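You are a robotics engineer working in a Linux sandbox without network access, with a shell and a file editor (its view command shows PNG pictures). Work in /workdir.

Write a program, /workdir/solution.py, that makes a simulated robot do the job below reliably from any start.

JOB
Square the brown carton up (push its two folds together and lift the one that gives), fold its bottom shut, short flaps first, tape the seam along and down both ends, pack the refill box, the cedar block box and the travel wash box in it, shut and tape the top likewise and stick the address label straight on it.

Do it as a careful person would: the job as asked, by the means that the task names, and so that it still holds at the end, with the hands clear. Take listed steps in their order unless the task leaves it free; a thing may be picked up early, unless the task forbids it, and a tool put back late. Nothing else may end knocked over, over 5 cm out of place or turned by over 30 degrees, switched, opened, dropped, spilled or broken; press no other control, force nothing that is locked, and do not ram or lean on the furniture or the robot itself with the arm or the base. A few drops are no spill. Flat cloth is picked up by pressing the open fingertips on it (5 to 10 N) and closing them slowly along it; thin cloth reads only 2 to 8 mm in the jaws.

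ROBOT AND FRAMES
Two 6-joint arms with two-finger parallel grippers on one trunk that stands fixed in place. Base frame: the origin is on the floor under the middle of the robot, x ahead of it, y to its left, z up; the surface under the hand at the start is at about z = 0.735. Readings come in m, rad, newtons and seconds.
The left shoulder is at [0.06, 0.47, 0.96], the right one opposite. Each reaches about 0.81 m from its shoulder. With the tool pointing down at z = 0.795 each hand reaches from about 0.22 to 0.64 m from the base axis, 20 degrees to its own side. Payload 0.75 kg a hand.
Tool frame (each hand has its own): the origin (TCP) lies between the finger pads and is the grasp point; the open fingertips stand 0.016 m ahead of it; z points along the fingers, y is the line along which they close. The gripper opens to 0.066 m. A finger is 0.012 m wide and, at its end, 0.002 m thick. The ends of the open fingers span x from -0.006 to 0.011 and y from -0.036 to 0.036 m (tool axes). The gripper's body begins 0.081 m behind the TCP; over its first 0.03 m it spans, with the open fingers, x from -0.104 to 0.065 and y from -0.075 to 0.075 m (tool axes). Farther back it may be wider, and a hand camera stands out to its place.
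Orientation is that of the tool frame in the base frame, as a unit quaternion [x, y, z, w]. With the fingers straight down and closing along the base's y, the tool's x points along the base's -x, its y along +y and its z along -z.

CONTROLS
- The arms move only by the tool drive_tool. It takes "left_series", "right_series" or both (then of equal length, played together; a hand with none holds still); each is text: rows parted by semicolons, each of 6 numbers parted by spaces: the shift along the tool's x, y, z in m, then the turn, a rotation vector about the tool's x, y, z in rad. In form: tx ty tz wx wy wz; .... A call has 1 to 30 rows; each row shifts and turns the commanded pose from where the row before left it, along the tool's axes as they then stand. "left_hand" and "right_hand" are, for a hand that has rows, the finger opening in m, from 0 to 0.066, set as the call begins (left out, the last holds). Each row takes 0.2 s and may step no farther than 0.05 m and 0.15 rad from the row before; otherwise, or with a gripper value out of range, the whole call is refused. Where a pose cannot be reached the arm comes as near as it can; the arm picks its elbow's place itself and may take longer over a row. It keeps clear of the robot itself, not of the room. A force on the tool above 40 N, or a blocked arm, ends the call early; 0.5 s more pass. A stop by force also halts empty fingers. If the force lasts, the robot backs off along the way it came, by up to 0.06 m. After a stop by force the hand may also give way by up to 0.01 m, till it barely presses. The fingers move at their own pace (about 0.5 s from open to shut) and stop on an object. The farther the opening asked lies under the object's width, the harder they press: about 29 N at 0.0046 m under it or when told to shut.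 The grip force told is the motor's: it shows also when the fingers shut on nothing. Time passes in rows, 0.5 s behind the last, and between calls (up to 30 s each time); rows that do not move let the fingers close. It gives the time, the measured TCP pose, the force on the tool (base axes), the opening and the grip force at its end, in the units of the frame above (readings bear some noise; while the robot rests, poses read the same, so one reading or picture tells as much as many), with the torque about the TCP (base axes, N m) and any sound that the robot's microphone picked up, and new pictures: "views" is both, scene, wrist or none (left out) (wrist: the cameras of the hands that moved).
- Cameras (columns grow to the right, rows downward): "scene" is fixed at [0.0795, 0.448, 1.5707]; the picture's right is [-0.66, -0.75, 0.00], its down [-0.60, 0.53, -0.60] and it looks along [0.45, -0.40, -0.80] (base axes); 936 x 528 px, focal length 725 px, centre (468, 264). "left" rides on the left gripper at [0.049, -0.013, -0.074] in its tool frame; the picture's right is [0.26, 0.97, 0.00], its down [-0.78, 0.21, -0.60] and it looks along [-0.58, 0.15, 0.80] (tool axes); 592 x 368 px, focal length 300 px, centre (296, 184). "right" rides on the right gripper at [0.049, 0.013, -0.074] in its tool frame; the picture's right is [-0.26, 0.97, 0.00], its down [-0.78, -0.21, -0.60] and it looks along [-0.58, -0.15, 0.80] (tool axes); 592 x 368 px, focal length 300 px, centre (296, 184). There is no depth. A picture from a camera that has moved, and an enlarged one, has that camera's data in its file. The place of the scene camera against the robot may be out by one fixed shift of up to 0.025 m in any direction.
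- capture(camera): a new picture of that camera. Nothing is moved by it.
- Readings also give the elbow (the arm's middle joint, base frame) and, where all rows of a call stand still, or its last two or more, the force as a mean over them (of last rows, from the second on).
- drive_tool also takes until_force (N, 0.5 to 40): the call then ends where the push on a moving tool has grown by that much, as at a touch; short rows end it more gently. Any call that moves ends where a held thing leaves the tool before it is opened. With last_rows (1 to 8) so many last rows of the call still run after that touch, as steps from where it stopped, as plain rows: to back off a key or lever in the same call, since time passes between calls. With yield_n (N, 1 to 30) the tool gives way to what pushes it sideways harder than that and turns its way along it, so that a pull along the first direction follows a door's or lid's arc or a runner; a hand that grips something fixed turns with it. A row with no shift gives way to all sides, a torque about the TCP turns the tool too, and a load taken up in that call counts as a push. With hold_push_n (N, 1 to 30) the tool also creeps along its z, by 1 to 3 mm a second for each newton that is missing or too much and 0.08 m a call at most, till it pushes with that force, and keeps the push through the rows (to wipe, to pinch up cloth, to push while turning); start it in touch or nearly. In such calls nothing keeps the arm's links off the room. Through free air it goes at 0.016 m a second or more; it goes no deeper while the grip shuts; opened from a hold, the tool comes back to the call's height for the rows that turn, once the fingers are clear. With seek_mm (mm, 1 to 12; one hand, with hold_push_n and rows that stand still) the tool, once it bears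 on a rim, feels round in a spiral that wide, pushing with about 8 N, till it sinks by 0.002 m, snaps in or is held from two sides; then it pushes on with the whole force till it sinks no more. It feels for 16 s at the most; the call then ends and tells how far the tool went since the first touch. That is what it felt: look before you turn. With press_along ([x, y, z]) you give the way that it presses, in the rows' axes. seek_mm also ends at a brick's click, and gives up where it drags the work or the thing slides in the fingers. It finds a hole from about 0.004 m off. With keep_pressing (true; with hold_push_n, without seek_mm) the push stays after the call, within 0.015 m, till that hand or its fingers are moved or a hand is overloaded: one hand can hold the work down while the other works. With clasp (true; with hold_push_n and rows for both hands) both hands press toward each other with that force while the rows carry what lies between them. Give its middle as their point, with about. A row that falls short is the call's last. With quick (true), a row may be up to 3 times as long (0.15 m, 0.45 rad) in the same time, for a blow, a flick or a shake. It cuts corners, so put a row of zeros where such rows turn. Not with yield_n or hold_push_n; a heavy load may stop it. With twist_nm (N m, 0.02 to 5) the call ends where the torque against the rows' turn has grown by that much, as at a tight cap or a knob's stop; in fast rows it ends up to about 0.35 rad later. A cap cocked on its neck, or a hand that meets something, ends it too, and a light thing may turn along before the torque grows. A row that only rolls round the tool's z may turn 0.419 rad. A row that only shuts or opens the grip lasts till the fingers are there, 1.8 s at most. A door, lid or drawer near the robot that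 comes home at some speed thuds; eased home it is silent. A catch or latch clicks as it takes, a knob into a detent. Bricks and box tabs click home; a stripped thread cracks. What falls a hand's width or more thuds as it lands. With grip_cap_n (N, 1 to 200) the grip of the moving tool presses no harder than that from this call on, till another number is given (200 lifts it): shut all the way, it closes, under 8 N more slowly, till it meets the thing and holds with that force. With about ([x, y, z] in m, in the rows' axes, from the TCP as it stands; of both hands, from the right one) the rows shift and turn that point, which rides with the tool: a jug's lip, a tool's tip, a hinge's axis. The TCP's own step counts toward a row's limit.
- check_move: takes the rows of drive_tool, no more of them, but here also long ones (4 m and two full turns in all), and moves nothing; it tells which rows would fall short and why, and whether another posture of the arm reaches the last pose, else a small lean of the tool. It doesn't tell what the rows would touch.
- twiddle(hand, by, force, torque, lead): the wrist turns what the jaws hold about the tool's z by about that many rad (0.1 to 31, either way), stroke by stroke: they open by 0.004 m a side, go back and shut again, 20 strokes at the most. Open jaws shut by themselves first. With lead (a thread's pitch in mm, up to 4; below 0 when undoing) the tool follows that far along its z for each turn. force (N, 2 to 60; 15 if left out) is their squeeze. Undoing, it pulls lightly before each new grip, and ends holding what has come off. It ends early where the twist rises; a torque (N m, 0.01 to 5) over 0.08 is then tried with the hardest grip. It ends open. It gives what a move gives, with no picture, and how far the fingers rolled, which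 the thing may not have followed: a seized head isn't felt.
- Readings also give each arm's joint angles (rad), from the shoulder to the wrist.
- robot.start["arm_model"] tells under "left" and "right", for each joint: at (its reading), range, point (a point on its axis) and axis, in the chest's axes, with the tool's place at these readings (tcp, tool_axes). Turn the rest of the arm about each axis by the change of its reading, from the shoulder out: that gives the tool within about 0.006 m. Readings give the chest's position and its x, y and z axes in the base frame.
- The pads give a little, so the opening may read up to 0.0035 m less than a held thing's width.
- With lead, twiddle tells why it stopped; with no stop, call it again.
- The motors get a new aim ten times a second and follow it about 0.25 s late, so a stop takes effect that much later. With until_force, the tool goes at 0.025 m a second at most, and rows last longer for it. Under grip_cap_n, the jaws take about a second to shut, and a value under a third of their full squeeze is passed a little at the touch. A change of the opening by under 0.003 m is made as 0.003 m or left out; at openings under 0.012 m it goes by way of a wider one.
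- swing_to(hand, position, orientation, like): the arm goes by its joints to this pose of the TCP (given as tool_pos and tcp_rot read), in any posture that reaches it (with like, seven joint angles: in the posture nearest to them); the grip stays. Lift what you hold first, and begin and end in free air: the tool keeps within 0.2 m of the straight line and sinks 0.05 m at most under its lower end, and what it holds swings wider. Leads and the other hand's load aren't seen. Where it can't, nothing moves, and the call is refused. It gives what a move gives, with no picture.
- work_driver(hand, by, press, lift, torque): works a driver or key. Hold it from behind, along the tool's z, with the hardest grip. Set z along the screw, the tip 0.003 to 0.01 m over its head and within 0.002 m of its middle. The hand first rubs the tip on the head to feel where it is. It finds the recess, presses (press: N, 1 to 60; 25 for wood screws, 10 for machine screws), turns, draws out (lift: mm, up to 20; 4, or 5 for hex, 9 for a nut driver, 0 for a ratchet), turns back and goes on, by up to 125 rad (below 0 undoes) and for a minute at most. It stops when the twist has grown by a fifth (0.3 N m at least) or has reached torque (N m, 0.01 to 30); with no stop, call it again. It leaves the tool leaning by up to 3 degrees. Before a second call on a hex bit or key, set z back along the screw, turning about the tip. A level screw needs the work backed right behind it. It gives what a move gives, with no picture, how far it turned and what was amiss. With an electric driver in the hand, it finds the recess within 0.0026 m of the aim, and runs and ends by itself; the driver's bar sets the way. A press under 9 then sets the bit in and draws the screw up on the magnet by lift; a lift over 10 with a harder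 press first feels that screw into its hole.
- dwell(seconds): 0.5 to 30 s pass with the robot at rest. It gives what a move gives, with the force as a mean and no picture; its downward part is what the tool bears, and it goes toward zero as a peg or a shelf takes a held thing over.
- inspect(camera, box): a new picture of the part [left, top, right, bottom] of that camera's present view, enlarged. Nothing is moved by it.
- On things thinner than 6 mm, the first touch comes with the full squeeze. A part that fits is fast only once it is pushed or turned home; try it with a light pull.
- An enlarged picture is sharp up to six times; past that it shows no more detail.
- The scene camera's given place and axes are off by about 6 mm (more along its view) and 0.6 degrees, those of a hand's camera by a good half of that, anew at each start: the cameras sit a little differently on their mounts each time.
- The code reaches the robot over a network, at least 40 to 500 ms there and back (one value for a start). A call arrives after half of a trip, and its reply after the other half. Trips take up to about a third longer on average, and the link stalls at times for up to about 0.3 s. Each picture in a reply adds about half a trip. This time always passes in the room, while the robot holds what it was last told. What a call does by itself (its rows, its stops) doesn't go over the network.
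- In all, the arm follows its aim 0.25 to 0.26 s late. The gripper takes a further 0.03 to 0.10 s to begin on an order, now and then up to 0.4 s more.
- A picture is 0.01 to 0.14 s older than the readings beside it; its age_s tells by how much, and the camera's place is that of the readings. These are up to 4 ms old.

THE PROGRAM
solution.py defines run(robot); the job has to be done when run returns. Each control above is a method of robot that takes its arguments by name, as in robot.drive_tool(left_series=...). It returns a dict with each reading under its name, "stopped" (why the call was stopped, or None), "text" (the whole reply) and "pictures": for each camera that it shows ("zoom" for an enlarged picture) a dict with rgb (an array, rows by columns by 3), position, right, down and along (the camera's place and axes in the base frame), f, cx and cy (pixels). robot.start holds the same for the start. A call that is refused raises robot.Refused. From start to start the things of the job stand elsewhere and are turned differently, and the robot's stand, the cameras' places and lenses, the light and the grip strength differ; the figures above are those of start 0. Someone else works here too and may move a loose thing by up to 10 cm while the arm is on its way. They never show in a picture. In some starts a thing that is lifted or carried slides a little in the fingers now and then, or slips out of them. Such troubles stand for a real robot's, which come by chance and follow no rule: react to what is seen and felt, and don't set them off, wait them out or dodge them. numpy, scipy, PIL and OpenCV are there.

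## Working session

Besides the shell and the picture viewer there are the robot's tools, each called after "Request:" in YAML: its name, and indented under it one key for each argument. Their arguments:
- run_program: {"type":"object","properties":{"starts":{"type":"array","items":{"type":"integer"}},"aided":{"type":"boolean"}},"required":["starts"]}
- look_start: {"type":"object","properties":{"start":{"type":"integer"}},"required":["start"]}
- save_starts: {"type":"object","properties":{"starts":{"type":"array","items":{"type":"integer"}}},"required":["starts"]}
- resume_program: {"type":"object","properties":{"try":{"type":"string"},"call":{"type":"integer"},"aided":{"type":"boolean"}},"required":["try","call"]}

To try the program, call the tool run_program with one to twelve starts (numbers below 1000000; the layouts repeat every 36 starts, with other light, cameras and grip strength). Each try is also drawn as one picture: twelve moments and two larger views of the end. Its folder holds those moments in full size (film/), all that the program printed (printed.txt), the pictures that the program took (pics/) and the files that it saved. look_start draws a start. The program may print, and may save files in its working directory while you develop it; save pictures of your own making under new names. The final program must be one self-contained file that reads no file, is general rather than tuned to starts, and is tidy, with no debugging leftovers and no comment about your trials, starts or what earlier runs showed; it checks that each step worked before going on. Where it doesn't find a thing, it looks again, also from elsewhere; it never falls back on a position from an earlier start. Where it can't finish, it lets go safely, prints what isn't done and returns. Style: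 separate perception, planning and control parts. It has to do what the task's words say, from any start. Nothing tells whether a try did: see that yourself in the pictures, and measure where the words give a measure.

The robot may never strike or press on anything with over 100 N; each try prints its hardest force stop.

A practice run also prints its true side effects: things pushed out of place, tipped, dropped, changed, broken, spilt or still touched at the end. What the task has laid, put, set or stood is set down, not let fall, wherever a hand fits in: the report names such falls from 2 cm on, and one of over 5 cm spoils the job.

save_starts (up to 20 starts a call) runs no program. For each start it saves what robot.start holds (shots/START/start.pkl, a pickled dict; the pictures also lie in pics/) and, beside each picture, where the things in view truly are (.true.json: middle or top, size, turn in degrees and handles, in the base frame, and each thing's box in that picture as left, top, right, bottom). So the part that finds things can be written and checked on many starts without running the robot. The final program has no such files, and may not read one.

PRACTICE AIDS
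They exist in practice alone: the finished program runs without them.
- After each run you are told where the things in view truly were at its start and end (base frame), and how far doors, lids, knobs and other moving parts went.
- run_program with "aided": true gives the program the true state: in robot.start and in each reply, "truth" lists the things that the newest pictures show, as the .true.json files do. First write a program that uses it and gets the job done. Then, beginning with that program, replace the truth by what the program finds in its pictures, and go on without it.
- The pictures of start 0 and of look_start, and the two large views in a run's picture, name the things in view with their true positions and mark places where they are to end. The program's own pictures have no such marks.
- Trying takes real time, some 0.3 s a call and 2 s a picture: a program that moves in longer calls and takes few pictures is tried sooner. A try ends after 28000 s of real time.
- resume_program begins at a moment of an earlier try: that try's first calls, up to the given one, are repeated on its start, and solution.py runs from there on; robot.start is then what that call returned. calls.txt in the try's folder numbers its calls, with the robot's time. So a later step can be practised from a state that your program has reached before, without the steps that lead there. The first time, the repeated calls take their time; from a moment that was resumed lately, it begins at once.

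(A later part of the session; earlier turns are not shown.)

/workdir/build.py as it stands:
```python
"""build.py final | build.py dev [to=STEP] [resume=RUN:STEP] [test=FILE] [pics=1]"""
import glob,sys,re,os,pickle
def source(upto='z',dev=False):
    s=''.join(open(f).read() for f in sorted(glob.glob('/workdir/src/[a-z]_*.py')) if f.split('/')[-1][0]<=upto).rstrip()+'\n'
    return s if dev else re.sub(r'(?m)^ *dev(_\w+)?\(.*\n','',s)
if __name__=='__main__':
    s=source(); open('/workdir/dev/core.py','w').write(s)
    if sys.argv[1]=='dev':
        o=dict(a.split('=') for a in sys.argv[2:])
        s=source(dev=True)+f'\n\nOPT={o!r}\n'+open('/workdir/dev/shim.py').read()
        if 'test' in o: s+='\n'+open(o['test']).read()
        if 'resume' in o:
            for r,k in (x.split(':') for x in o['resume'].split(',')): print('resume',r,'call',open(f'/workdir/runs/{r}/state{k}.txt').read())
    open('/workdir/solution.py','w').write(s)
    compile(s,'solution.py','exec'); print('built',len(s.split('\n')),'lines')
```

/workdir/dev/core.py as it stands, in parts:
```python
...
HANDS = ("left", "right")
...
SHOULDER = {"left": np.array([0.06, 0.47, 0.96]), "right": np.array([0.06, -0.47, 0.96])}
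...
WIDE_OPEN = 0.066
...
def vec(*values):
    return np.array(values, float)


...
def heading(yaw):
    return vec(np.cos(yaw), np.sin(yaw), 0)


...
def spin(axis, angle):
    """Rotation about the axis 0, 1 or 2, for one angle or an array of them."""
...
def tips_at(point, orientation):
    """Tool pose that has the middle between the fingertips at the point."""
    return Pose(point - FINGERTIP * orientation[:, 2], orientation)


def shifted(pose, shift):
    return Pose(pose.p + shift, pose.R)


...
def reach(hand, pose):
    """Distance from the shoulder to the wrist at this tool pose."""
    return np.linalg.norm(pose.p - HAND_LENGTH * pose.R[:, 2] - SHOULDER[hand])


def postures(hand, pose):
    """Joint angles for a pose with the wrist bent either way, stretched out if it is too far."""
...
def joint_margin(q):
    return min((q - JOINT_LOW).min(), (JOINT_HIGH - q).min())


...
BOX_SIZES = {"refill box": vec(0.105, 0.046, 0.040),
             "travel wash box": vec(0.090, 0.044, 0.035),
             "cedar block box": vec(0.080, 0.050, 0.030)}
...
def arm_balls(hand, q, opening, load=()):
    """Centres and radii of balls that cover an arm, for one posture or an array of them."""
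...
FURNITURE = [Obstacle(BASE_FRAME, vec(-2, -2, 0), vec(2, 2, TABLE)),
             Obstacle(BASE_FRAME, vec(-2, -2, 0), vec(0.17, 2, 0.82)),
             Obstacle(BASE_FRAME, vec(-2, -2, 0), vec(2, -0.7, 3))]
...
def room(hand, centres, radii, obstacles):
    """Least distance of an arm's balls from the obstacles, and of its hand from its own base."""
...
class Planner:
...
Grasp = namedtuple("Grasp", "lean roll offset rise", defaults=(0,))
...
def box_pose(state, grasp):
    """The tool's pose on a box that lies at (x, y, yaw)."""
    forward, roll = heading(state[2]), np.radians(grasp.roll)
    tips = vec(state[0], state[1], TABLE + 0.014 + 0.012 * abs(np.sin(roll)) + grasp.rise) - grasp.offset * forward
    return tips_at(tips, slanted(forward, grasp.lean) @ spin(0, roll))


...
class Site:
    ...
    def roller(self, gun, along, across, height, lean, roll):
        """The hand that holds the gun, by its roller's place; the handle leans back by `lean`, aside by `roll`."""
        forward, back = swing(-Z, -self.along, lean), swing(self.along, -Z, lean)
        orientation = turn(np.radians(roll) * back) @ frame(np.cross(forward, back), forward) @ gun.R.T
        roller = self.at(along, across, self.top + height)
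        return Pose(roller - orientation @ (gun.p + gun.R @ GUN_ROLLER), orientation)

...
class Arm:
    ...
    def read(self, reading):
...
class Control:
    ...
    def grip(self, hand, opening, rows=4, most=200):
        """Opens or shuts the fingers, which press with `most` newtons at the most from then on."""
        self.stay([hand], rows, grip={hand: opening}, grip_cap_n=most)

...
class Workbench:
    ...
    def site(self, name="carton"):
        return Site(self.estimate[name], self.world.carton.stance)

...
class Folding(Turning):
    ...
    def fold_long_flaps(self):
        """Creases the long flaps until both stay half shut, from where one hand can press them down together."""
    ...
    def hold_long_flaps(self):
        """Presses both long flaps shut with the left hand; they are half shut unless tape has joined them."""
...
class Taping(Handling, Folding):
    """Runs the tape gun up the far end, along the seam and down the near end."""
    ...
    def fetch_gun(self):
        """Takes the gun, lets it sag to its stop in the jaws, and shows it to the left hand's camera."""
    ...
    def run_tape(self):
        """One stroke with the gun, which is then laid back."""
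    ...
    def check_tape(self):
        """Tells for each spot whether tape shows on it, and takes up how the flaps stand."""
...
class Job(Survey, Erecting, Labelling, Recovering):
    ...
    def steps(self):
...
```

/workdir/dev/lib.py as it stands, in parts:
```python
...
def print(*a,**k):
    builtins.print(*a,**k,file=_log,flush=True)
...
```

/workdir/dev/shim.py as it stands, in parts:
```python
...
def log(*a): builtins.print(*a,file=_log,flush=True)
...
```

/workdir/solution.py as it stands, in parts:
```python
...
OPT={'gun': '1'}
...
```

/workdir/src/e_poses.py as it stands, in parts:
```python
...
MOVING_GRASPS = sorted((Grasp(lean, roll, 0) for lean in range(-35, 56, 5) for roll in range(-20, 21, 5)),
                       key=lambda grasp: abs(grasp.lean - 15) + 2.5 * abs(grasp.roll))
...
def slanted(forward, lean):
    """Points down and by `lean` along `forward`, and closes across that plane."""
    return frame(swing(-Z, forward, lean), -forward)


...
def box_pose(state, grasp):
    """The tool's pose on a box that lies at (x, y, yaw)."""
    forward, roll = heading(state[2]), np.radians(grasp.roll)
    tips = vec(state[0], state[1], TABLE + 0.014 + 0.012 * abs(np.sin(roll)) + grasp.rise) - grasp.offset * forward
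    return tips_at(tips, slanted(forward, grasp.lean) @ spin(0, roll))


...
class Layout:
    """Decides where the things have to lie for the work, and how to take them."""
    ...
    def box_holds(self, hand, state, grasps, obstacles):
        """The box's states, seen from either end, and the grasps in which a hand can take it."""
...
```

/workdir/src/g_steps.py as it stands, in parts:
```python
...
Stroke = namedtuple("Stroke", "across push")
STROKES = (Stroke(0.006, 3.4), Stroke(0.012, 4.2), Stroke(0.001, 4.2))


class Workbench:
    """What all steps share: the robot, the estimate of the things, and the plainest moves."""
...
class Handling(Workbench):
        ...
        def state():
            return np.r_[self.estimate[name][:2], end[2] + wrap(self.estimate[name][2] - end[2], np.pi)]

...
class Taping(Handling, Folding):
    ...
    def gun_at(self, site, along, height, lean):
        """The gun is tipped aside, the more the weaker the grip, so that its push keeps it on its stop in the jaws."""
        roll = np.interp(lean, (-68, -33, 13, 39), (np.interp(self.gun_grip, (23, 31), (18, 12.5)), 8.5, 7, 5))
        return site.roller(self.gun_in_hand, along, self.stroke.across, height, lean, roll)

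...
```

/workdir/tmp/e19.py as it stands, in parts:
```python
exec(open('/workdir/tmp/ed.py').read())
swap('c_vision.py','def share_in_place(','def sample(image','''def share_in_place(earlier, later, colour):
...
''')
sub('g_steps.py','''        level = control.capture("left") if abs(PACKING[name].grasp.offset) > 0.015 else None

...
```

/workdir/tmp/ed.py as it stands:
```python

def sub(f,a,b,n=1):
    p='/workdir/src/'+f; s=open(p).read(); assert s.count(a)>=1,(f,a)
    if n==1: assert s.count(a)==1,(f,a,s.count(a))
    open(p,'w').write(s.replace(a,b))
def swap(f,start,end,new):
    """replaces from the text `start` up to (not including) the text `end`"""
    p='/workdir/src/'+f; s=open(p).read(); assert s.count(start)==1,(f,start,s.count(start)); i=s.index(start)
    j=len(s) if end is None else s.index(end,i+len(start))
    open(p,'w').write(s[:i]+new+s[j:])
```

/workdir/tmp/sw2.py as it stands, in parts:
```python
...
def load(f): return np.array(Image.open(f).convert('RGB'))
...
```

```bash
cd /workdir; grep -h " kept " runs/120_start*/log.txt | tr '\n' ';'; echo; python3 tmp/lat.py 120_ | cut -c1-230; sed -n '14,34p' runs/120_start602/log.txt | cut -c1-160; sed -n '/def box_move/,/^# ---/p' src/e_poses.py; grep -n "MOVING_GRASPS =" -B3 -A3 src/e_poses.py; grep -n "def in_the_way" -A14 src/e_poses.py
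```

```text
1497 kept 129.8 1 ;1501 kept 129.8 0.981 ;528 kept 144.5 0.998 ;532 kept 144.5 0.986 ;520 kept 126.3 0.998 ;524 kept 126.3 0.999 ;
120_start579
  g21 free 6 far -1 -1 -1 r4 | top 1 -3 -2 -8 -16 -19 roll 7 0 r8 | near -19 -29 -33 -33 -38 -41 -47 -48 -48 -49 z -16 -42 -40 -41 -41 -45 -45 -49 -61 -74 roll 10 5 aim -139 -74 r 0 0 0 0 0 0 0 0 0 0
  g22 free 11 far 10 5 8 r2 | top 8 6 5 -3 -11 -13 roll 7 0 r8 | near -19 -19 -24 -25 -25 -31 -35 -37 -40 -40 z -26 -28 -38 -39 -38 -40 -44 -51 -63 -74 roll 9 7 aim -147 -82 r 0 0 0 0 0 0 0 0 0 0
  g22 free -4 far -4 -6 -7 r4 | top -4 -7 -11 -19 -28 -30 roll 6 -1 r4 | near -27 -31 -34 -37 -40 -44 -48 -54 -54 -54 -58 z -22 -32 -41 -44 -43 -42 -44 -46 -51 -64 -74 roll 9 4 aim -147 -75 r 0 0 0 0 0 0 0 0 0 0 0
TROUBLE 858 step 6 the tape does not stick all along the seam ['tape']
  g21 free 10 far 8 6 1 r4 | top -1 -2 -6 -14 -11 -17 roll 5 1 r8 | near -18 -33 -39 -46 -47 -48 -49 -51 z -14 -42 -37 -36 -38 -45 -55 -69 roll 10 5 aim -123 -72 r 0 0 0 0 0 0 0 0
  g21 free 10 far 7 5 3 r4 | top 3 2 -5 -10 -16 -20 roll 6 -1 r5 | near -20 -26 -33 -37 -37 -41 -42 -43 z -12 -42 -35 -38 -45 -54 -58 -69 roll 9 5 aim -131 -80 r 0 0 0 0 0 0 0 0
  g21 free 3 far -2 -4 -4 r4 | top -2 0 -2 -3 -4 -1 roll 7 7 r10 | near -1 -1 -3 -4 -10 -10 -9 -11 z -11 -21 -26 -30 -30 -33 -48 -59 roll 16 16 aim -139 -88 r 1 1 2 2 2 2 3 3
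  g22 free 3 far 4 1 0 r3 | top 4 2 4 3 -1 -1 roll 7 7 r10 | near -2 -2 -11 -13 -14 -15 -15 z -12 -33 -35 -33 -37 -50 -61 roll 15 14 aim -131 -87 r 0 0 1 1 1 2 2
120_start587
  g26 free 7 far 3 1 2 r4 | top 4 3 3 -1 -1 -2 roll 7 8 r11 | near -1 1 2 1 1 1 z -10 -16 -26 -37 -46 -51 roll 17 20 aim -139 -102 r 0 1 2 2 3 3
  g26 free 10 far 6 4 4 r3 | top 8 4 4 3 0 -3 roll 7 8 r10 | near -1 3 6 6 4 z -9 -21 -32 -43 -53 roll 16 19 aim -131 -101 r 0 1 1 2 2
120_start596
  g31 free 8 far 3 2 -1 r3 | top 5 2 2 0 1 0 roll 6 7 r11 | near 1 -1 1 1 0 z -9 -20 -28 -39 -50 roll 11 13 aim -131 -101 r 0 1 1 1 2
  g31 free 5 far 6 2 3 r4 | top 6 4 4 4 4 3 roll 8 9 r11 | near 5 5 2 4 3 z -6 -15 -24 -34 -48 roll 14 15 aim -131 -101 r 0 1 2 2 3
120_start602
TROUBLE 116 step 1 the travel wash box could not be moved to a better place ['make_room']
TROUBLE 180 step 1 the travel wash box could not be moved to a better place ['make_room']
TROUBLE 244 step 1 the travel wash box could not be moved to a better place ['make_room']
TROUBLE 308 step 1 the travel wash box could not be moved to a better place ['make_room']
TROUBLE 372 step 1 the travel wash box could not be moved to a better place ['make_room']
36   see r gun 0.71(5 2 0) tra?* 0.00
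36   see r gun 0.90(6 2 0) ced?* 0.63
36   see r gun* 0.59(6 2 0)
36   see r tra* 0.57(26 -3 -3) ced? 0.00
36   see l ced? 1.00
36   see l tra** 0.56(36 4 -11) ced?* 0.64
36   see l none ['refill box']
36   see l tra? 0.52 ced 0.74(6 6 0)
36   see l tra?*** 0.53
36   see s ref? 0.49 tra? 0.21 ced 0.69(8 1 -0)
=== 0 find the things done: call 36 t 66 cpu 22
39   see r gun 0.73(7 3 0)
45 gun 21.8 [0.3 0.7 -0.6] 
54   see r gun** 0.66(9 2 1)
59   see l tra 0.83(7 4 0)
64   see l tra? 0.00
67   see l tra* 0.81(8 9 0)
72   see l tra 0.95(7 5 1)
78   see l tra 1.00(7 6 1)
84   see l tra 0.87(9 5 0)
90   see l tra 0.73(9 6 -0)
    def box_move(self, name):
        """The hand, the box's state, the grasp and the new place for carrying a box elsewhere, if there are any."""
        obstacles = self.planner.obstacles([name])
        for offset, hand in itertools.product((0, 0.02), HANDS):
            grasps = [grasp._replace(offset=offset, rise=self.world.things[name].rise) for grasp in MOVING_GRASPS]
            holds = list(self.box_holds(hand, self.estimate[name], grasps, obstacles))
            for end, grasp in holds[::len(holds) // 10 + 1]:
                place = self.box_place(name, hand, end, grasp._replace(rise=0))
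                if place is not None:
                    return hand, end, grasp, place
        return None

    def box_place(self, name, hand, state, grasp):
        """A free place for a box: one to pack it from, or one to pass it on to the left hand."""
        obstacles, box = self.planner.obstacles([name]), self.world.things[name]
        if hand == "left":
            areas = self.work_areas() + [(corners, 0.04) for corners in self.others(name, "flat carton")]
            next_grasps, next_obstacles = [PACKING[name].grasp], self.packing_obstacles(name)
        else:
            areas = [(corners, 0.005) for corners in self.others(name)]
            next_grasps, next_obstacles = MOVING_GRASPS[::3], obstacles
        places = [vec(*place) for place in itertools.product(
            np.arange(0.3, 0.61, 0.02), np.arange(-0.1, 0.51, 0.02), np.radians(np.arange(-120, 121, 15)))]
        for place in sorted(places, key=lambda place: np.linalg.norm(place[:2] - state[:2])
                            + 0.05 * abs(wrap(place[2] - state[2]))):
            corners, outward = box.corners(place), unit(flat(place - SHOULDER["left"]))
            if (corners[:, 0].min() > TABLE_NEAR_EDGE + 0.025
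                    and all(footprint_gap(corners, area) > margin + 0.015 for area, margin in areas)
                    and all(self.planner.can_take(hand, shifted(box_pose(place, grasp), lift * Z), WIDE_OPEN, obstacles)
                            for lift in (0, 0.06))
                    and all(any(self.box_holds("left", place + spare * outward, next_grasps, next_obstacles))
                            for spare in (0.015, -0.015))):
                return place
        return None

24-
25-# How a box is held: the tool's lean along it and across it, how far the tips are behind its middle, and its rise.
26-Grasp = namedtuple("Grasp", "lean roll offset rise", defaults=(0,))
27:MOVING_GRASPS = sorted((Grasp(lean, roll, 0) for lean in range(-35, 56, 5) for roll in range(-20, 21, 5)),
28-                       key=lambda grasp: abs(grasp.lean - 15) + 2.5 * abs(grasp.roll))
29-# How a box goes in: its grasp, the place of the gripper's rail along the carton, and the boxes that it rests on.
30-Packing = namedtuple("Packing", "grasp rail upon")
321:    def in_the_way(self, name):
322-        corners = self.world.corners(name)
323-        return any(footprint_gap(corners, area) < margin for area, margin in self.work_areas())
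324-
325-    def box_holds(self, hand, state, grasps, obstacles):
326-        """The box's states, seen from either end, and the grasps in which a hand can take it."""
327-        for grasp in grasps:
328-            ends = [state + vec(0, 0, half) for half in (0, np.pi)]
329-            for end in sorted(ends, key=lambda end: abs(postures(hand, box_pose(end, grasp))[0][5])):
330-                pose = box_pose(end, grasp)
331-                if all(self.planner.can_take(hand, shifted(pose, lift * Z), WIDE_OPEN, obstacles)
332-                       for lift in (0, 0.06)):
333-                    yield end, grasp
334-
335-    def packing_obstacles(self, name):
```

```bash
cd /workdir && ls shots | wc -l; ls shots/0 shots/0/pics | head -12; cat > tmp/far1.py <<'EOF'
import glob,json,sys,time
exec(open('/workdir/dev/core.py').read())
boxes=[]
for s in range(36):
    seen={}
    for f in glob.glob(f'/workdir/shots/{s}/**/*.true.json',recursive=True):
        j=json.load(open(f)); j=j if isinstance(j,list) else j.get('things',j)
        for t in j:
            if t['name'] in BOX_SIZES: seen[t['name']]=t
    boxes+=[(s,n,vec(*t['centre'][:2],np.radians(t['yaw']))) for n,t in seen.items()]
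print(len(boxes))
rng=np.random.default_rng(0)
def best(state,H,leans,rolls,offs,twists):
    b=9
    for hand in HANDS:
        sh=SHOULDER[hand]
        for half in (0,np.pi):
          for tw in twists:
            for off in offs:
              for lean in leans:
                for roll in rolls:
                    st=state+vec(0,0,half); p=box_pose(np.r_[st[:2]-off*heading(st[2])[:2],st[2]+np.radians(tw)],Grasp(lean,roll,0))
                    b=min(b,max(reach(hand,p),reach(hand,shifted(p,0.06*Z))))
    return b
cases=[]
for s,n,st in boxes:
    for _ in range(4):
        d=rng.uniform(0.05,0.1)*heading(rng.uniform(0,7)); cases.append((s,n,st+d))
cases=[c for c in cases if c[2][0]<0.72]
far=[c for c in cases if min(np.linalg.norm(c[2][:2]-SHOULDER[h][:2]) for h in HANDS)>0.64]
print(len(cases),len(far))
far.append((602,'travel wash box',vec(0.685,0.075,np.radians(-96))))
for tag,a in (('now',((25,35,45,55),(-20,0,20),(0.02,),(0,))),('roll25 off30',((25,35,45,55,62),(-25,0,25),(0.03,),(0,))),('twist25',((35,45,55),(-20,0,20),(0.02,),(-25,0,25))),('twist25 off30',((35,45,55),(-20,0,20),(0.03,),(-25,0,25))),('all',((35,45,55,62),(-25,0,25),(0.03,),(-25,0,25)))):
    r=np.array([best(st,0,*a) for s,n,st in far]); print(tag,(r>0.593).sum(),(r>0.6).sum(),'602: %.3f'%r[-1],'max %.3f'%r.max())
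EOF
python3 tmp/far1.py; grep -n "^def reach" -A6 src/*.py; grep -n "^def postures" -A28 src/a_base.py | head -50
```

```text
36
shots/0:
pics
start.pkl

shots/0/pics:
000_left.json
000_left.png
000_left.true.json
000_right.json
000_right.png
000_right.true.json
000_scene.json
104
407 51
now 6 3 602: 0.613 max 0.613
roll25 off30 1 0 602: 0.595 max 0.595
twist25 0 0 602: 0.566 max 0.582
twist25 off30 0 0 602: 0.563 max 0.578
all 0 0 602: 0.550 max 0.567
src/a_base.py:132:def reach(hand, pose):
src/a_base.py-133-    """Distance from the shoulder to the wrist at this tool pose."""
src/a_base.py-134-    return np.linalg.norm(pose.p - HAND_LENGTH * pose.R[:, 2] - SHOULDER[hand])
src/a_base.py-135-
src/a_base.py-136-
src/a_base.py-137-def postures(hand, pose):
src/a_base.py-138-    """Joint angles for a pose with the wrist bent either way, stretched out if it is too far."""
137:def postures(hand, pose):
138-    """Joint angles for a pose with the wrist bent either way, stretched out if it is too far."""
139-    side = MIRROR[hand]
140-    to_wrist = pose.p - HAND_LENGTH * pose.R[:, 2] - SHOULDER[hand]
141-    cosine = (to_wrist @ to_wrist - UPPER_ARM ** 2 - FOREARM ** 2) / (2 * UPPER_ARM * FOREARM)
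142-    bend = np.arccos(np.clip(cosine, -1, 0.9995))
143-    lean = (np.arctan2(np.hypot(*to_wrist[:2]), to_wrist[2])
144-            - np.arctan2(FOREARM * np.sin(bend), UPPER_ARM + FOREARM * np.cos(bend)))
145-    waist = bearing(to_wrist)
146-    m = (spin(2, waist) @ spin(1, lean + bend)).T @ pose.R
147-    pitch = np.arccos(np.clip(m[2, 2], -1, 1))
148-    first, last = np.arctan2(m[1, 2], m[0, 2]), np.arctan2(m[2, 1], -m[2, 0])
149-    arm = [side * waist, lean - UPPER_ARM_BEND, bend + UPPER_ARM_BEND]
150-    return [vec(*arm, side * first, pitch, side * last),
151-            vec(*arm, side * wrap(first + np.pi), -pitch, side * wrap(last + np.pi))]
152-
153-
154-def nearest_posture(hand, pose, near):
155-    return min(postures(hand, pose), key=lambda q: np.abs(q - near).sum())
156-
157-
158-def joint_margin(q):
159-    return min((q - JOINT_LOW).min(), (JOINT_HIGH - q).min())
160-
161-
162-def jacobian(hand, q):
163-    """Shift of the TCP (upper rows) and turn of the tool (lower rows) for each joint."""
164-    side = MIRROR[hand]
165-    elbow, wrist, tool = chain(hand, q)
```

```bash
cd /workdir && awk '/held gun 2/{n++} n==1' runs/120_start579/log.txt | grep " roll " | cut -c1-150 | sed -n '8,30p'; cat tmp/t_stroke.py; cat runs/120_start579/state5.txt; echo; grep -n "def roller" -A10 src/e_poses.py
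```

```text
309   roll 85 2 39 [107 5 -4] P [-5 -1 1] rips 2 w 23.7 22 | gam 30 roll 6 tilt 96 roller (124 -7 -23) c(-2 -7 -0)  
311   roll 85 7 39 [107 5 0] P [-5 -2 1] rips 3 w 23.7 22 | gam 30 roll 6 tilt 96 roller (124 -7 -20) c(-2 -7 -0)  
313   roll 85 12 39 [107 5 6] P [-5 -3 1] rips 3 w 23.7 22 | gam 30 roll 6 tilt 96 roller (124 -7 -14) c(-2 -7 -0)  
315   roll 85 17 39 [107 6 11] P [-5 -3 1] rips 3 w 23.7 22 | gam 30 roll 6 tilt 96 roller (124 -7 -8) c(-2 -7 -0)  
317   roll 85 22 39 [106 6 18] P [-5 -3 0] rips 3 w 23.7 22 | gam 30 roll 6 tilt 96 roller (122 -8 -1) c(-2 -7 -0)  
319   roll 85 27 39 [98 7 28] P [-3 -1 -1] rips 4 w 23.5 22 | gam 35 roll 5 tilt 95 roller (91 -5 18) c(-2 -7 -0)  
321   roll 85 32 39 [84 8 33] P [0 -2 1] rips 4 w 22.3 22 | gam 35 roll 5 tilt 95 roller (90 -6 23) c(-2 -7 -0)  
323   roll 80 32 14 [80 7 33] P [0 -1 0] rips 4 w 21.8 23 | gam 13 roll 7 tilt 97 roller (82 -6 29) c(-2 -7 -0)  
325   roll 80 9 14 [80 8 16] P [0 -2 1] rips 5 w 21.8 22 | gam 14 roll 8 tilt 97 roller (79 -4 14) c(-2 -7 -0)  
327   roll 80 13 13 [82 6 16] P [0 -3 -5] rips 5 w 21.8 22 | gam 13 roll 7 tilt 97 roller (80 -6 13) c(-2 -7 -0)  
329   roll 80 13 13 [82 6 15] P [0 -4 -4] rips 5 w 21.8 22 | gam 13 roll 7 tilt 97 roller (79 -6 13) c(-2 -7 -0)  
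331   roll 70 12 13 [75 5 14] P [-1 -3 -5] rips 5 w 21.8 22 | gam 13 roll 7 tilt 97 roller (71 -10 12) c(-2 -7 -0)  
333   roll 58 11 13 [62 5 14] P [-1 -4 -4] rips 6 w 21.8 22 | gam 14 roll 7 tilt 96 roller (56 -9 14) c(-2 -7 -0)  
335   roll 45 11 13 [48 5 14] P [0 -1 -5] rips 7 w 21.8 22 | gam 13 roll 6 tilt 96 roller (43 -9 13) c(-2 -7 -0)  
347   roll 20 11 5 [22 5 14] P [0 -2 -6] rips 8 w 21.8 22 | gam 7 roll 5 tilt 95 roller (15 -14 13) c(-2 -8 -0)  
349   roll -5 11 -5 [-3 3 14] P [0 2 -8] rips 10 w 21.8 22 | gam -4 roll 5 tilt 95 roller (-10 -16 12) c(-2 -8 -0)  
351   roll -30 11 -15 [-27 6 14] P [0 1 -7] rips 11 w 21.8 22 | gam -14 roll 3 tilt 94 roller (-30 -18 13) c(-2 -8 -0)  
353   roll -55 11 -25 [-52 5 12] P [-1 1 -6] rips 12 w 21.8 22 | gam -26 roll 2 tilt 92 roller (-49 -24 11) c(-2 -8 -0)  
355   roll -75 9 -33 [-72 5 9] P [-1 -1 -5] rips 12 w 22.0 22 | gam -34 roll 1 tilt 90 roller (-67 -28 10) c(-2 -8 -0)  
357   roll -83 6 -33 [-78 5 7] P [-1 0 -6] rips 12 w 22.3 22 | gam -36 roll 0 tilt 89 roller (-70 -29 12) c(-2 -8 -0)  
359   roll -91 6 -33 [-85 5 7] P [-1 -1 -4] rips 12 w 22.3 22 | gam -36 roll 0 tilt 89 roller (-77 -29 12) c(-2 -8 -0)  
361   roll -99 6 -33 [-94 5 7] P [-1 0 -5] rips 12 w 22.3 22 | gam -36 roll 1 tilt 89 roller (-84 -28 12) c(-2 -8 -0)  
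363   roll -107 6 -33 [-102 6 7] P [-1 -2 -4] rips 12 w 22.3 22 | gam -36 roll 0 tilt 89 roller (-93 -27 12) c(-2 -8 -0)  
def test(job,steps):
    def stroke():
        job.fetch_gun(); job.hold_long_flaps(); job.run_tape(); job.check_tape()
    return steps[:11]+[('stroke',stroke)]*2
261
164:    def roller(self, gun, along, across, height, lean, roll):
165-        """The hand that holds the gun, by its roller's place; the handle leans back by `lean`, aside by `roll`."""
166-        forward, back = swing(-Z, -self.along, lean), swing(self.along, -Z, lean)
167-        orientation = turn(np.radians(roll) * back) @ frame(np.cross(forward, back), forward) @ gun.R.T
168-        roller = self.at(along, across, self.top + height)
169-        return Pose(roller - orientation @ (gun.p + gun.R @ GUN_ROLLER), orientation)
170-
171-    def clasp(self, hand, hold, height, turned, gap=0.0):
172-        """Shut fingers on a long wall, rolled with the carton."""
173-        inward = MIRROR[hand] * self.across
174-        pointing = swing(MIRROR[hand] * swing(self.across, -self.along, hold.slew), -Z, hold.pitch)
```

```bash
cd /workdir && cat > tmp/t_roll.py <<'EOF'
RP=[None]
def gun_at(self, site, along, height, lean):
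    roll = np.interp(lean, (-68, -33, 13, 39), (np.interp(self.gun_grip, (23, 31), (18, 12.5)), *RP[0]))
    return site.roller(self.gun_in_hand, along, self.stroke.across, height, lean, roll)
Taping.gun_at=gun_at
def test(job,steps):
    def mk(p):
        def stroke():
            RP[0]=p; log('PARAM',p); job.strokes.clear()
            job.fold_long_flaps(); job.fetch_gun(); job.hold_long_flaps(); job.run_tape(); job.check_tape()
        return ('stroke',stroke)
    return steps[:6]+[mk(p) for p in eval(OPT['ps'])]
EOF
python3 build.py dev gun=1 resume=120_start579:5 test=tmp/t_roll.py "ps=[(12.5,11,7),(12.5,11,7),(8.5,7,5),(15,13,8),(15,13,8),(11,9,6),(8.5,7,5)]"
```

```text
resume 120_start579 call 261
built 3296 lines
```

Request:
resume_program:
  try: "120_start579"
  call: 261
  aided: true

```text
start 579: the program ran to its end; ended at 2092 s after 1277 calls; force stops 0; side effects: none; picture: runs/121_start579/film.png
truly, at the start (base frame, m): brown carton middle [0.467, -0.033, 0.737], turned -88.0 degrees; refill box middle [0.303, 0.239, 0.755], turned 87.0 degrees; brown carton inside top [0.407, -0.036, 0.813], turned -88.0 degrees; cedar block box middle [0.451, 0.149, 0.75], turned -60.0 degrees; travel wash box middle [0.451, 0.295, 0.752], turned 74.0 degrees; address label middle [0.555, -0.4, 0.81], turned -96.0 degrees; brown carton left bottom flap middle [0.366, -0.002, 0.743], turned to 0.0 degrees (shut 90.0, open 0.0); brown carton front bottom flap middle [0.363, -0.037, 0.737], turned to 0.0 degrees (shut 90.0, open 0.0); brown carton back bottom flap middle [0.369, -0.187, 0.746], turned to 0.0 degrees (shut 90.0, open 0.0); brown carton left wall middle [0.466, 0.002, 0.743], turned to 2.0 degrees (shut 90.0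, open 0.0); brown carton back wall middle [0.473, -0.183, 0.746], turned to 178.0 degrees (shut 90.0, open 0.0); brown carton left top flap middle [0.565, 0.005, 0.743], turned to 0.0 degrees (shut 90.0, open 0.0); brown carton front top flap middle [0.571, -0.03, 0.737], turned to 0.0 degrees (shut 90.0, open 0.0)
truly, at the end (base frame, m): brown carton middle [0.293, -0.109, 0.876], turned -36.0 degrees; refill box middle [0.303, 0.239, 0.755], turned 87.0 degrees; brown carton inside top [0.338, -0.047, 0.936], turned -36.0 degrees; cedar block box middle [0.557, 0.218, 0.75], turned -76.0 degrees; travel wash box middle [0.451, 0.295, 0.752], turned 74.0 degrees; address label middle [0.555, -0.4, 0.81], turned -96.0 degrees; brown carton left bottom flap middle [0.28, -0.006, 0.935], turned to 94.4 degrees (shut 90.0, open 0.0); brown carton left wall middle [0.25, 0.017, 0.876], turned to 87.5 degrees (shut 90.0, open 0.0); brown carton front bottom flap middle [0.316, -0.078, 0.942], turned to 90.4 degrees (shut 90.0, open 0.0); brown carton back bottom flap middle [0.366, -0.019, 0.942], turned to 90.4 degrees (shut 90.0, open 0.0); brown carton back wall middle [0.388, 0.012, 0.876], turned to 92.5 degrees (shut 90.0, open 0.0); brown carton left top flap middle [0.25, 0.017, 0.777], turned to 0.0 degrees (shut 90.0, open 0.0); brown carton right bottom flap middle [0.401, -0.09, 0.936], turned to 93.0 degrees (shut 90.0, open 0.0); brown carton front top flap middle [0.293, -0.109, 0.773], turned to -0.5 degrees (shut 90.0, open 0.0); brown carton back top flap middle [0.388, 0.011, 0.773], turned to 2.1 degrees (shut 90.0, open 0.0); brown carton right wall middle [0.431, -0.114, 0.876], turned to 87.5 degrees (shut 90.0, open 0.0)
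truly, parts that move: brown carton left bottom flap turns from 90 (shut) to 0 (open) degrees: 0 at the start, 0 to 163.2 on the way, 94.4 at the end; brown carton front bottom flap turns from 90 (shut) to 0 (open) degrees: 0 at the start, -2.4 to 90.5 on the way, 90.4 at the end; brown carton back bottom flap turns from 90 (shut) to 0 (open) degrees: 0 at the start, -7.9 to 90.4 on the way, 90.4 at the end; brown carton left wall turns from 90 (shut) to 0 (open) degrees: 2 at the start, 2 to 135 on the way, 87.5 at the end; brown carton back wall turns from 90 (shut) to 0 (open) degrees: 178 at the start, 45 to 178 on the way, 92.5 at the end; brown carton left top flap turns from 90 (shut) to 0 (open) degrees: 0 at the start, 0 to 0 on the way, 0 at the end; brown carton front top flap turns from 90 (shut) to 0 (open) degrees: 0 at the start, -1.2 to 5.6 on the way, -0.5 at the end; brown carton back top flap turns from 90 (shut) to 0 (open) degrees: 0 at the start, -2.5 to 2.9 on the way, 2.1 at the end
ALL DONE
```

```bash
cd /workdir && python3 tmp/lat.py 121_ | cut -c1-200; grep " taped " runs/121_start579/log.txt | cut -c1-130
```

```text
121_start579
PARAM (12.5, 11, 7)
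  g22 free 3 far 2 3 -2 r3 | top -3 -5 -6 -9 -6 -12 roll 10 7 r8 | near -13 -9 -12 -10 -9 -9 -8 -7 z 11 12 12 12 12 12 12 12 roll 12 15 aim -123 -72 r 0 0 0 0 0 0 0 1
PARAM (12.5, 11, 7)
  g22 free 7 far 4 3 2 r4 | top -2 0 -3 -3 -2 -4 roll 10 9 r9 | near -11 -11 -12 -15 -19 -24 -25 -28 -28 -31 z -23 -29 -38 -36 -34 -35 -43 -55 -68 -78 roll 14 11 aim -139 -74 r 1 1 1 1 1 1 1 1 1 1
PARAM (8.5, 7, 5)
  g22 free 3 far -1 -3 -5 r4 | top -4 -7 -9 -14 -21 -24 roll 5 -1 r6 | near -24 -25 -26 -28 -34 -36 -41 -43 -44 -47 z -13 -34 -33 -33 -38 -40 -48 -57 -66 -75 roll 9 5 aim -139 -74 r 0 0 0 0 0 0 0 0 0 
PARAM (15, 13, 8)
  g22 free -1 far -2 -2 -5 r4 | top 0 -2 -2 -4 -4 -1 roll 12 13 r10 | near -4 -4 -6 -14 -19 -19 -21 -20 z -7 -15 -23 -36 -32 -40 -53 -61 roll 16 14 aim -147 -96 r 1 1 2 2 2 2 2 3
PARAM (15, 13, 8)
  g22 free 3 far 0 -1 -4 r4 | top -4 -6 -6 -8 -2 -2 roll 11 13 r11 | near -6 -7 -6 -9 -8 -8 z -4 -27 -31 -34 -43 -55 roll 15 16 aim -131 -94 r 0 1 1 1 2 2
PARAM (11, 9, 6)
  g22 free 3 far -2 -3 -3 r4 | top -2 -2 -1 -2 -1 -1 roll 8 10 r10 | near -1 1 2 2 2 2 z -15 -20 -21 -31 -42 -57 roll 17 19 aim -139 -102 r 1 2 2 2 2 2
PARAM (8.5, 7, 5)
  g22 free -2 far -4 -6 -8 r4 | top -3 -8 -9 -9 -11 -13 roll 5 4 r10 | near -13 0 -1 -2 0 -2 z -7 -24 -33 -41 -44 -56 roll 14 17 aim -139 -102 r 0 1 1 2 2 2
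427 taped 80 77.1 -9 -9 -9 -9 -9 40 65 112 140 158 184 -9 204 -9 196 -9 -9 
434 taped 87.7 87.6 -3 32 204 201 202 199 196 187 180 181 180 0 -9 8 -9 6 -9 
441 taped 80 66.2 -9 -9 -9 -9 -9 -9 -82 -6 45 86 156 -9 216 -9 204 -9 201 
448 taped 86.8 86.8 -2 41 204 203 205 205 205 204 203 201 198 6 -9 1 -9 2 -9 
611 taped 80 60.8 -9 -9 -9 -9 -9 -9 0 52 99 158 187 -9 198 -9 184 -9 182 
618 taped 80 89.7 196 199 202 201 202 198 197 193 184 179 -9 -3 -9 0 -9 2 -9 
625 taped 80 70.8 -9 -9 -9 -9 -9 37 78 121 155 182 200 -9 196 -9 183 -9 177 
632 taped 86.2 86.9 184 195 202 202 203 205 207 207 207 209 205 2 -9 6 -9 0 -9 
815 taped 80 70.5 -9 -9 -9 -9 -9 -9 -92 -25 33 72 128 -9 205 -9 197 -9 196 
823 taped 87.4 86.4 194 205 208 205 205 204 205 203 202 202 197 -1 -9 2 -9 3 -9 
830 taped 80 74.8 -9 -9 -9 -9 -9 -9 16 61 114 151 182 -9 217 -9 201 -9 199 
837 taped 59.3 86.9 182 195 199 202 205 204 201 195 184 183 187 0 -9 9 -9 5 -9 
1013 taped 80 68.7 -9 -9 -9 -9 -9 -9 20 62 110 159 185 -9 188 -9 181 -9 175 
1020 taped 88.2 88 199 205 208 205 203 200 192 190 189 185 188 229 -9 229 -9 222 -9 
1178 taped 80 76.1 -9 -9 -9 -9 -9 -9 -9 -93 -21 39 72 -9 210 -9 199 -9 199 
1185 taped 79.6 93.2 190 199 200 202 198 -9 -9 -9 -9 -9 -9 229 -9 223 -9 213 -9 
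1192 taped 80 66.9 -9 -9 -9 -9 -9 -46 7 44 91 151 185 -9 210 -9 203 -9 198 
1199 taped 87.4 88.4 176 195 202 208 206 210 209 208 207 207 203 235 -9 224 -9 215 -9 
1354 taped 80 68.1 -9 -9 -9 -9 -9 -36 15 57 104 156 185 -9 214 -9 203 -9 195 
1361 taped 87.6 88.5 201 207 203 201 201 196 195 186 175 176 174 229 -9 222 -9 214 -9 
1531 taped 80 69.5 -9 -9 -9 -9 -9 -9 -45 11 52 92 144 -9 201 -9 194 -9 190 
1538 taped 80 88.5 196 201 203 202 202 196 196 186 178 180 177 228 -9 218 -9 210 -9 
```

```bash
cd /workdir && cat > tmp/e20.py <<'EOF'
exec(open('/workdir/tmp/ed.py').read())
sub('g_steps.py','''        roll = np.interp(lean, (-68, -33, 13, 39), (np.interp(self.gun_grip, (23, 31), (18, 12.5)), 8.5, 7, 5))
''','''        roll = np.interp(self.gun_grip, list(GUN_ROLLS), [np.interp(lean, GUN_LEANS, at) for at in GUN_ROLLS.values()])
''')
sub('g_steps.py','''Stroke(0.001, 4.2))
''','''Stroke(0.001, 4.2))
# How far the gun is tipped aside at these leans, in a weak and in a strong grip.
GUN_LEANS, GUN_ROLLS = (-68, -33, 13, 39), {23: (18, 13.5, 11.5, 7), 31: (12.5, 8.5, 7, 5)}
''')
sub('e_poses.py','''# How a box is held: the tool's lean along it and across it, how far the tips are behind its middle, and its rise.
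Grasp = namedtuple("Grasp", "lean roll offset rise", defaults=(0,))
''','''# How a box is held: the tool's lean along it and across it, how far the tips are behind its middle, how far they
# are raised, and how far the jaws stand askew.
Grasp = namedtuple("Grasp", "lean roll offset rise skew", defaults=(0, 0))
''')
sub('e_poses.py','''# How a box goes in:''','''# Offset and skew, from the surest hold to those that reach farthest.
REACHING_HOLDS = (0, 0), (0.02, 0), (0.02, 12), (0.02, -12), (0.028, 18), (0.028, -18)
# How a box goes in:''')
sub('e_poses.py','''    return tips_at(tips, slanted(forward, grasp.lean) @ spin(0, roll))
''','''    return tips_at(tips, slanted(heading(state[2] + np.radians(grasp.skew)), grasp.lean) @ spin(0, roll))
''')
sub('e_poses.py','''        for offset, hand in itertools.product((0, 0.02), HANDS):
            grasps = [grasp._replace(offset=offset, rise=self.world.things[name].rise) for grasp in MOVING_GRASPS]
''','''        for (offset, skew), hand in itertools.product(REACHING_HOLDS, HANDS):
            grasps = [Grasp(*grasp[:2], offset, self.world.things[name].rise, skew) for grasp in MOVING_GRASPS]
''')
EOF
python3 tmp/e20.py && python3 build.py dev resume=120_start602:T116 to=1 && cat > tmp/far2.py <<'EOF'
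s=open('/workdir/tmp/far1.py').read(); exec(s[:s.index('for tag,a in')])
L=Layout.__new__(Layout); L.planner=Planner.__new__(Planner)
cnt=Counter()
for s,n,st in far:
    k=next((h for h in REACHING_HOLDS for hand in HANDS if any(L.box_holds(hand,st,[Grasp(*g[:2],h[0],0,h[1]) for g in MOVING_GRASPS],list(FURNITURE)))),None)
    cnt[k]+=1
    if k is None or k[1]: print(s,n,st.round(3),k)
print(cnt)
EOF
python3 tmp/far2.py
```

```text
Traceback (most recent call last):
  File "/workdir/build.py", line 13, in <module>
    for r,k in (x.split(':') for x in o['resume'].split(',')): print('resume',r,'call',open(f'/workdir/runs/{r}/state{k}.txt').read())
                                                                                       ~~~~^^^^^^^^^^^^^^^^^^^^^^^^^^^^^^^^^^^
FileNotFoundError: [Errno 2] No such file or directory: '/workdir/runs/120_start602/stateT116.txt'
python3.13: can't open file '/workdir/tmp/far2.py': [Errno 2] No such file or directory
```

```bash
cd /workdir && ls runs/120_start602/state*.txt; cat > tmp/far2.py <<'EOF'
src=open('/workdir/tmp/far1.py').read(); exec(src[:src.index('for tag,a in')])
L=Layout.__new__(Layout); L.planner=Planner.__new__(Planner)
cnt=Counter()
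for s,n,st in far:
    k=next((h for h in REACHING_HOLDS for hand in HANDS if any(L.box_holds(hand,st,[Grasp(*g[:2],h[0],0,h[1]) for g in MOVING_GRASPS],list(FURNITURE)))),None)
    cnt[k]+=1
    if k is None or k[1]: print(s,n,st.round(3),k)
print(cnt)
EOF
python3 build.py dev resume=120_start602:T120 to=1; python3 tmp/far2.py
```

```text
runs/120_start602/state0.txt
runs/120_start602/stateT120.txt
runs/120_start602/stateT184.txt
runs/120_start602/stateT248.txt
runs/120_start602/stateT312.txt
runs/120_start602/stateT376.txt
resume 120_start602 call 120
built 3288 lines
104
407 51
2 cedar block box [0.657 0.07  0.628] None
2 cedar block box [0.694 0.131 0.628] (0.028, -18)
4 cedar block box [ 0.658  0.17  -2.199] (0.02, -12)
4 travel wash box [ 0.676 -0.067  1.588] None
4 travel wash box [ 0.685 -0.068  1.588] None
12 travel wash box [ 0.652 -0.035 -1.204] None
12 travel wash box [ 0.593 -0.043 -1.204] (0.02, -12)
16 travel wash box [0.658 0.    1.955] None
16 travel wash box [ 0.629 -0.029  1.955] None
19 travel wash box [ 0.644  0.016 -1.501] (0.028, 18)
19 travel wash box [ 0.675  0.055 -1.501] None
22 cedar block box [0.693 0.069 3.002] None
24 cedar block box [0.714 0.264 0.995] (0.02, -12)
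26 travel wash box [ 0.678  0.105 -1.676] (0.028, 18)
26 travel wash box [ 0.645  0.097 -1.676] (0.02, 12)
35 travel wash box [0.694 0.093 1.641] None
602 travel wash box [ 0.685  0.075 -1.676] None
Counter({(0, 0): 28, None: 10, (0.02, 0): 7, (0.02, -12): 3, (0.028, 18): 2, (0.028, -18): 1, (0.02, 12): 1})
```

```bash
cd /workdir && cat > tmp/far3.py <<'EOF'
exec(open('/workdir/dev/core.py').read())
np.set_printoptions(precision=3,suppress=True)
for st in (vec(0.685,0.075,-1.676),vec(0.676,-0.067,1.588),vec(0.658,0,1.955),vec(0.693,0.069,3.0),vec(0.657,0.07,0.628)):
    out=[]
    for hand in HANDS:
      for half in (0,np.pi):
        for off,sk in ((0.02,0),(0.02,12),(0.02,-12),(0.028,18),(0.028,-18)):
          for g in MOVING_GRASPS:
            p=box_pose(st+vec(0,0,half),Grasp(*g[:2],off,0,sk)); r=max(reach(hand,p),reach(hand,shifted(p,0.06*Z)))
            if r<0.604:
                qs=[postures(hand,shifted(p,l*Z))[0] for l in (0,0.06)]
                out.append((r,hand,g.lean,g.roll,off,sk,min(joint_margin(q) for q in qs),min(q[4] for q in qs),float(room(hand,*arm_balls(hand,qs[0],WIDE_OPEN),list(FURNITURE)))))
    print(st,len(out))
    for o in sorted(out,key=lambda o:-min((0.593-o[0])*10,o[6]-0.1,o[7]-0.25,(o[8]-0.003)*10))[:3]: print('  r%.3f %s lean %d roll %d off %.3f sk %d jm %.2f q4 %.2f room %.3f'%o)
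EOF
python3 tmp/far3.py; grep -n "^def arm_balls" -B14 -A22 src/*.py | cut -d- -f3- | cut -c1-160; grep -n "^def room" -A14 src/d_plan.py; grep -n "^FURNITURE" -A5 src/*.py; grep -n "^HAND_LENGTH\|HAND_LENGTH =\|HAND_LENGTH," src/a_base.py | head -2
```

```text
[ 0.685  0.075 -1.676] 17
  r0.577 left lean 50 roll -20 off 0.028 sk 18 jm 0.02 q4 0.47 room 0.005
  r0.573 left lean 55 roll -20 off 0.028 sk 18 jm 0.02 q4 0.47 room 0.005
  r0.583 left lean 45 roll -20 off 0.028 sk 18 jm 0.01 q4 0.51 room 0.005
[ 0.676 -0.067  1.588] 33
  r0.564 right lean 50 roll 20 off 0.028 sk -18 jm 0.08 q4 0.34 room 0.005
  r0.559 right lean 55 roll 20 off 0.028 sk -18 jm 0.08 q4 0.34 room 0.005
  r0.570 right lean 45 roll 20 off 0.028 sk -18 jm 0.08 q4 0.38 room 0.005
[0.658 0.    1.955] 74
  r0.566 left lean 55 roll -20 off 0.028 sk 18 jm 0.04 q4 0.22 room 0.005
  r0.574 left lean 50 roll -10 off 0.028 sk 18 jm 0.04 q4 0.23 room 0.007
  r0.573 left lean 50 roll -15 off 0.028 sk 18 jm 0.04 q4 0.24 room 0.006
[0.693 0.069 3.   ] 124
  r0.565 left lean 50 roll 0 off 0.028 sk -18 jm 0.08 q4 0.24 room 0.009
  r0.565 left lean 50 roll 15 off 0.028 sk -18 jm 0.08 q4 0.28 room 0.006
  r0.560 left lean 55 roll -5 off 0.028 sk -18 jm 0.08 q4 0.26 room 0.006
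[0.657 0.07  0.628] 28
  r0.574 left lean 45 roll 20 off 0.028 sk -18 jm 0.06 q4 0.57 room 0.005
  r0.570 left lean 50 roll 20 off 0.028 sk -18 jm 0.06 q4 0.56 room 0.005
  r0.579 left lean 40 roll 20 off 0.028 sk -18 jm 0.05 q4 0.60 room 0.004
TAPE_SPOTS = ([(along * X, Z) for along in np.linspace(-0.095, 0.095, SEAM_SPOTS)]
              + [(vec(end * (HALF_LENGTH + CARD), 0, height), end * X)
                 for height in (-0.013, -0.031, -0.05) for end in (-1, 1)])

# Balls (x, y, z, radius) in the tool frame that cover the gripper's body and its cameras.
HAND_BALLS = np.array([[0, 0, -0.19, 0.045], [0, 0, -0.14, 0.045], [0, 0, -0.1, 0.03],
                       [0, 0.036, -0.098, 0.024], [0, -0.036, -0.098, 0.024],
                       [0, 0.062, -0.098, 0.022], [0, -0.062, -0.098, 0.022],
                       [-0.05, 0, -0.13, 0.028], [-0.085, 0, -0.122, 0.032],
                       [0.049, 0, -0.088, 0.028]])
FINGER_BALLS = np.array([[0.002, 0.002, 0.008, 0.009], [0.002, 0.005, -0.012, 0.014],
                         [0, 0.011, -0.038, 0.02], [0, 0.018, -0.068, 0.024]])


src/b_shapes.py:33:def arm_balls(hand, q, opening, load=()):
    """Centres and radii of balls that cover an arm, for one posture or an array of them."""
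    elbow, wrist, tool = chain(hand, q)
    finger = FINGER_BALLS + vec(0, opening / 2, 0, 0)
    local = np.vstack([HAND_BALLS, finger, finger * vec(1, -1, 1, 1), np.reshape(load, (-1, 4))])
    links = [SHOULDER[hand] + (elbow - SHOULDER[hand]) * t for t in (0, 0.25, 0.5, 0.75, 1)]
    links += [elbow + (wrist - elbow) * t for t in (0.17, 0.33, 0.5, 0.67, 0.83)]
    on_hand = tool.p[..., None, :] + local[:, :3] @ np.swapaxes(tool.R, -1, -2)
    radii = np.r_[0.08, 0.06, 0.06, 0.06, 0.065, 0.055, 0.05, 0.04, 0.04, 0.04, local[:, 3]]
    return np.concatenate([np.stack(links, -2), on_hand], -2), radii


def finger_wedges(opening, margin=0.0):
    """Corners of the two fingers in the tool frame."""
    wedge = np.array([[-0.0013, -0.0005, 0.0154], [0.0084, -0.0005, 0.0154], [0.0084, 0.0015, 0.0154],
                      [-0.023, 0.0051, -0.0485], [0.0219, 0.0271, -0.0485]]) + opening / 2 * Y
    if margin:
        wedge = np.vstack([wedge, [0.035, 0.04 + opening / 2, -0.05], [0.03, opening / 2, -0.05]])
        wedge = (wedge[:, None] + block(np.full(3, 2 * margin))).reshape(-1, 3)
    return [wedge, wedge * vec(1, -1, 1)]


def block(size, centre=ZERO):
27:def room(hand, centres, radii, obstacles):
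28-    """Least distance of an arm's balls from the obstacles, and of its hand from its own base."""
29-    centres, radii = centres[..., 2:, :], radii[2:]
30-    base = np.linalg.norm(centres - SHOULDER[hand] + 0.06 * Z, axis=-1) - 0.1
31-    gaps = [np.where(np.arange(len(radii)) > 7, base, 1)]
32-    for pose, low, high in obstacles:
33-        local = (centres - pose.p) @ pose.R
34-        outside = np.maximum(low - local, local - high)
35-        gaps.append(np.linalg.norm(np.maximum(outside, 0), axis=-1) + np.minimum(outside.max(-1), 0))
36-    return (np.min(gaps, 0) - radii).min(-1)
37-
38-
39-class Planner:
40-    def __init__(self, world, arms):
41-        self.world, self.arms = world, arms
src/d_plan.py:6:FURNITURE = [Obstacle(BASE_FRAME, vec(-2, -2, 0), vec(2, 2, TABLE)),
src/d_plan.py-7-             Obstacle(BASE_FRAME, vec(-2, -2, 0), vec(0.17, 2, 0.82)),
src/d_plan.py-8-             Obstacle(BASE_FRAME, vec(-2, -2, 0), vec(2, -0.7, 3))]
src/d_plan.py-9-SOUGHT_HEIGHT = {"leaflet": 0.27, "carton": 0.28, "gun": 0.11}
src/d_plan.py-10-TABLE_PATCH = block(vec(0.2, 0.26, 0))[::2]
src/d_plan.py-11-JOINT_COST = vec(1.5, 1.5, 1.2, 0.6, 0.8, 0.4)
28:UPPER_ARM, UPPER_ARM_BEND, FOREARM, HAND_LENGTH = 0.3059, 0.1958, 0.3, 0.1997
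```

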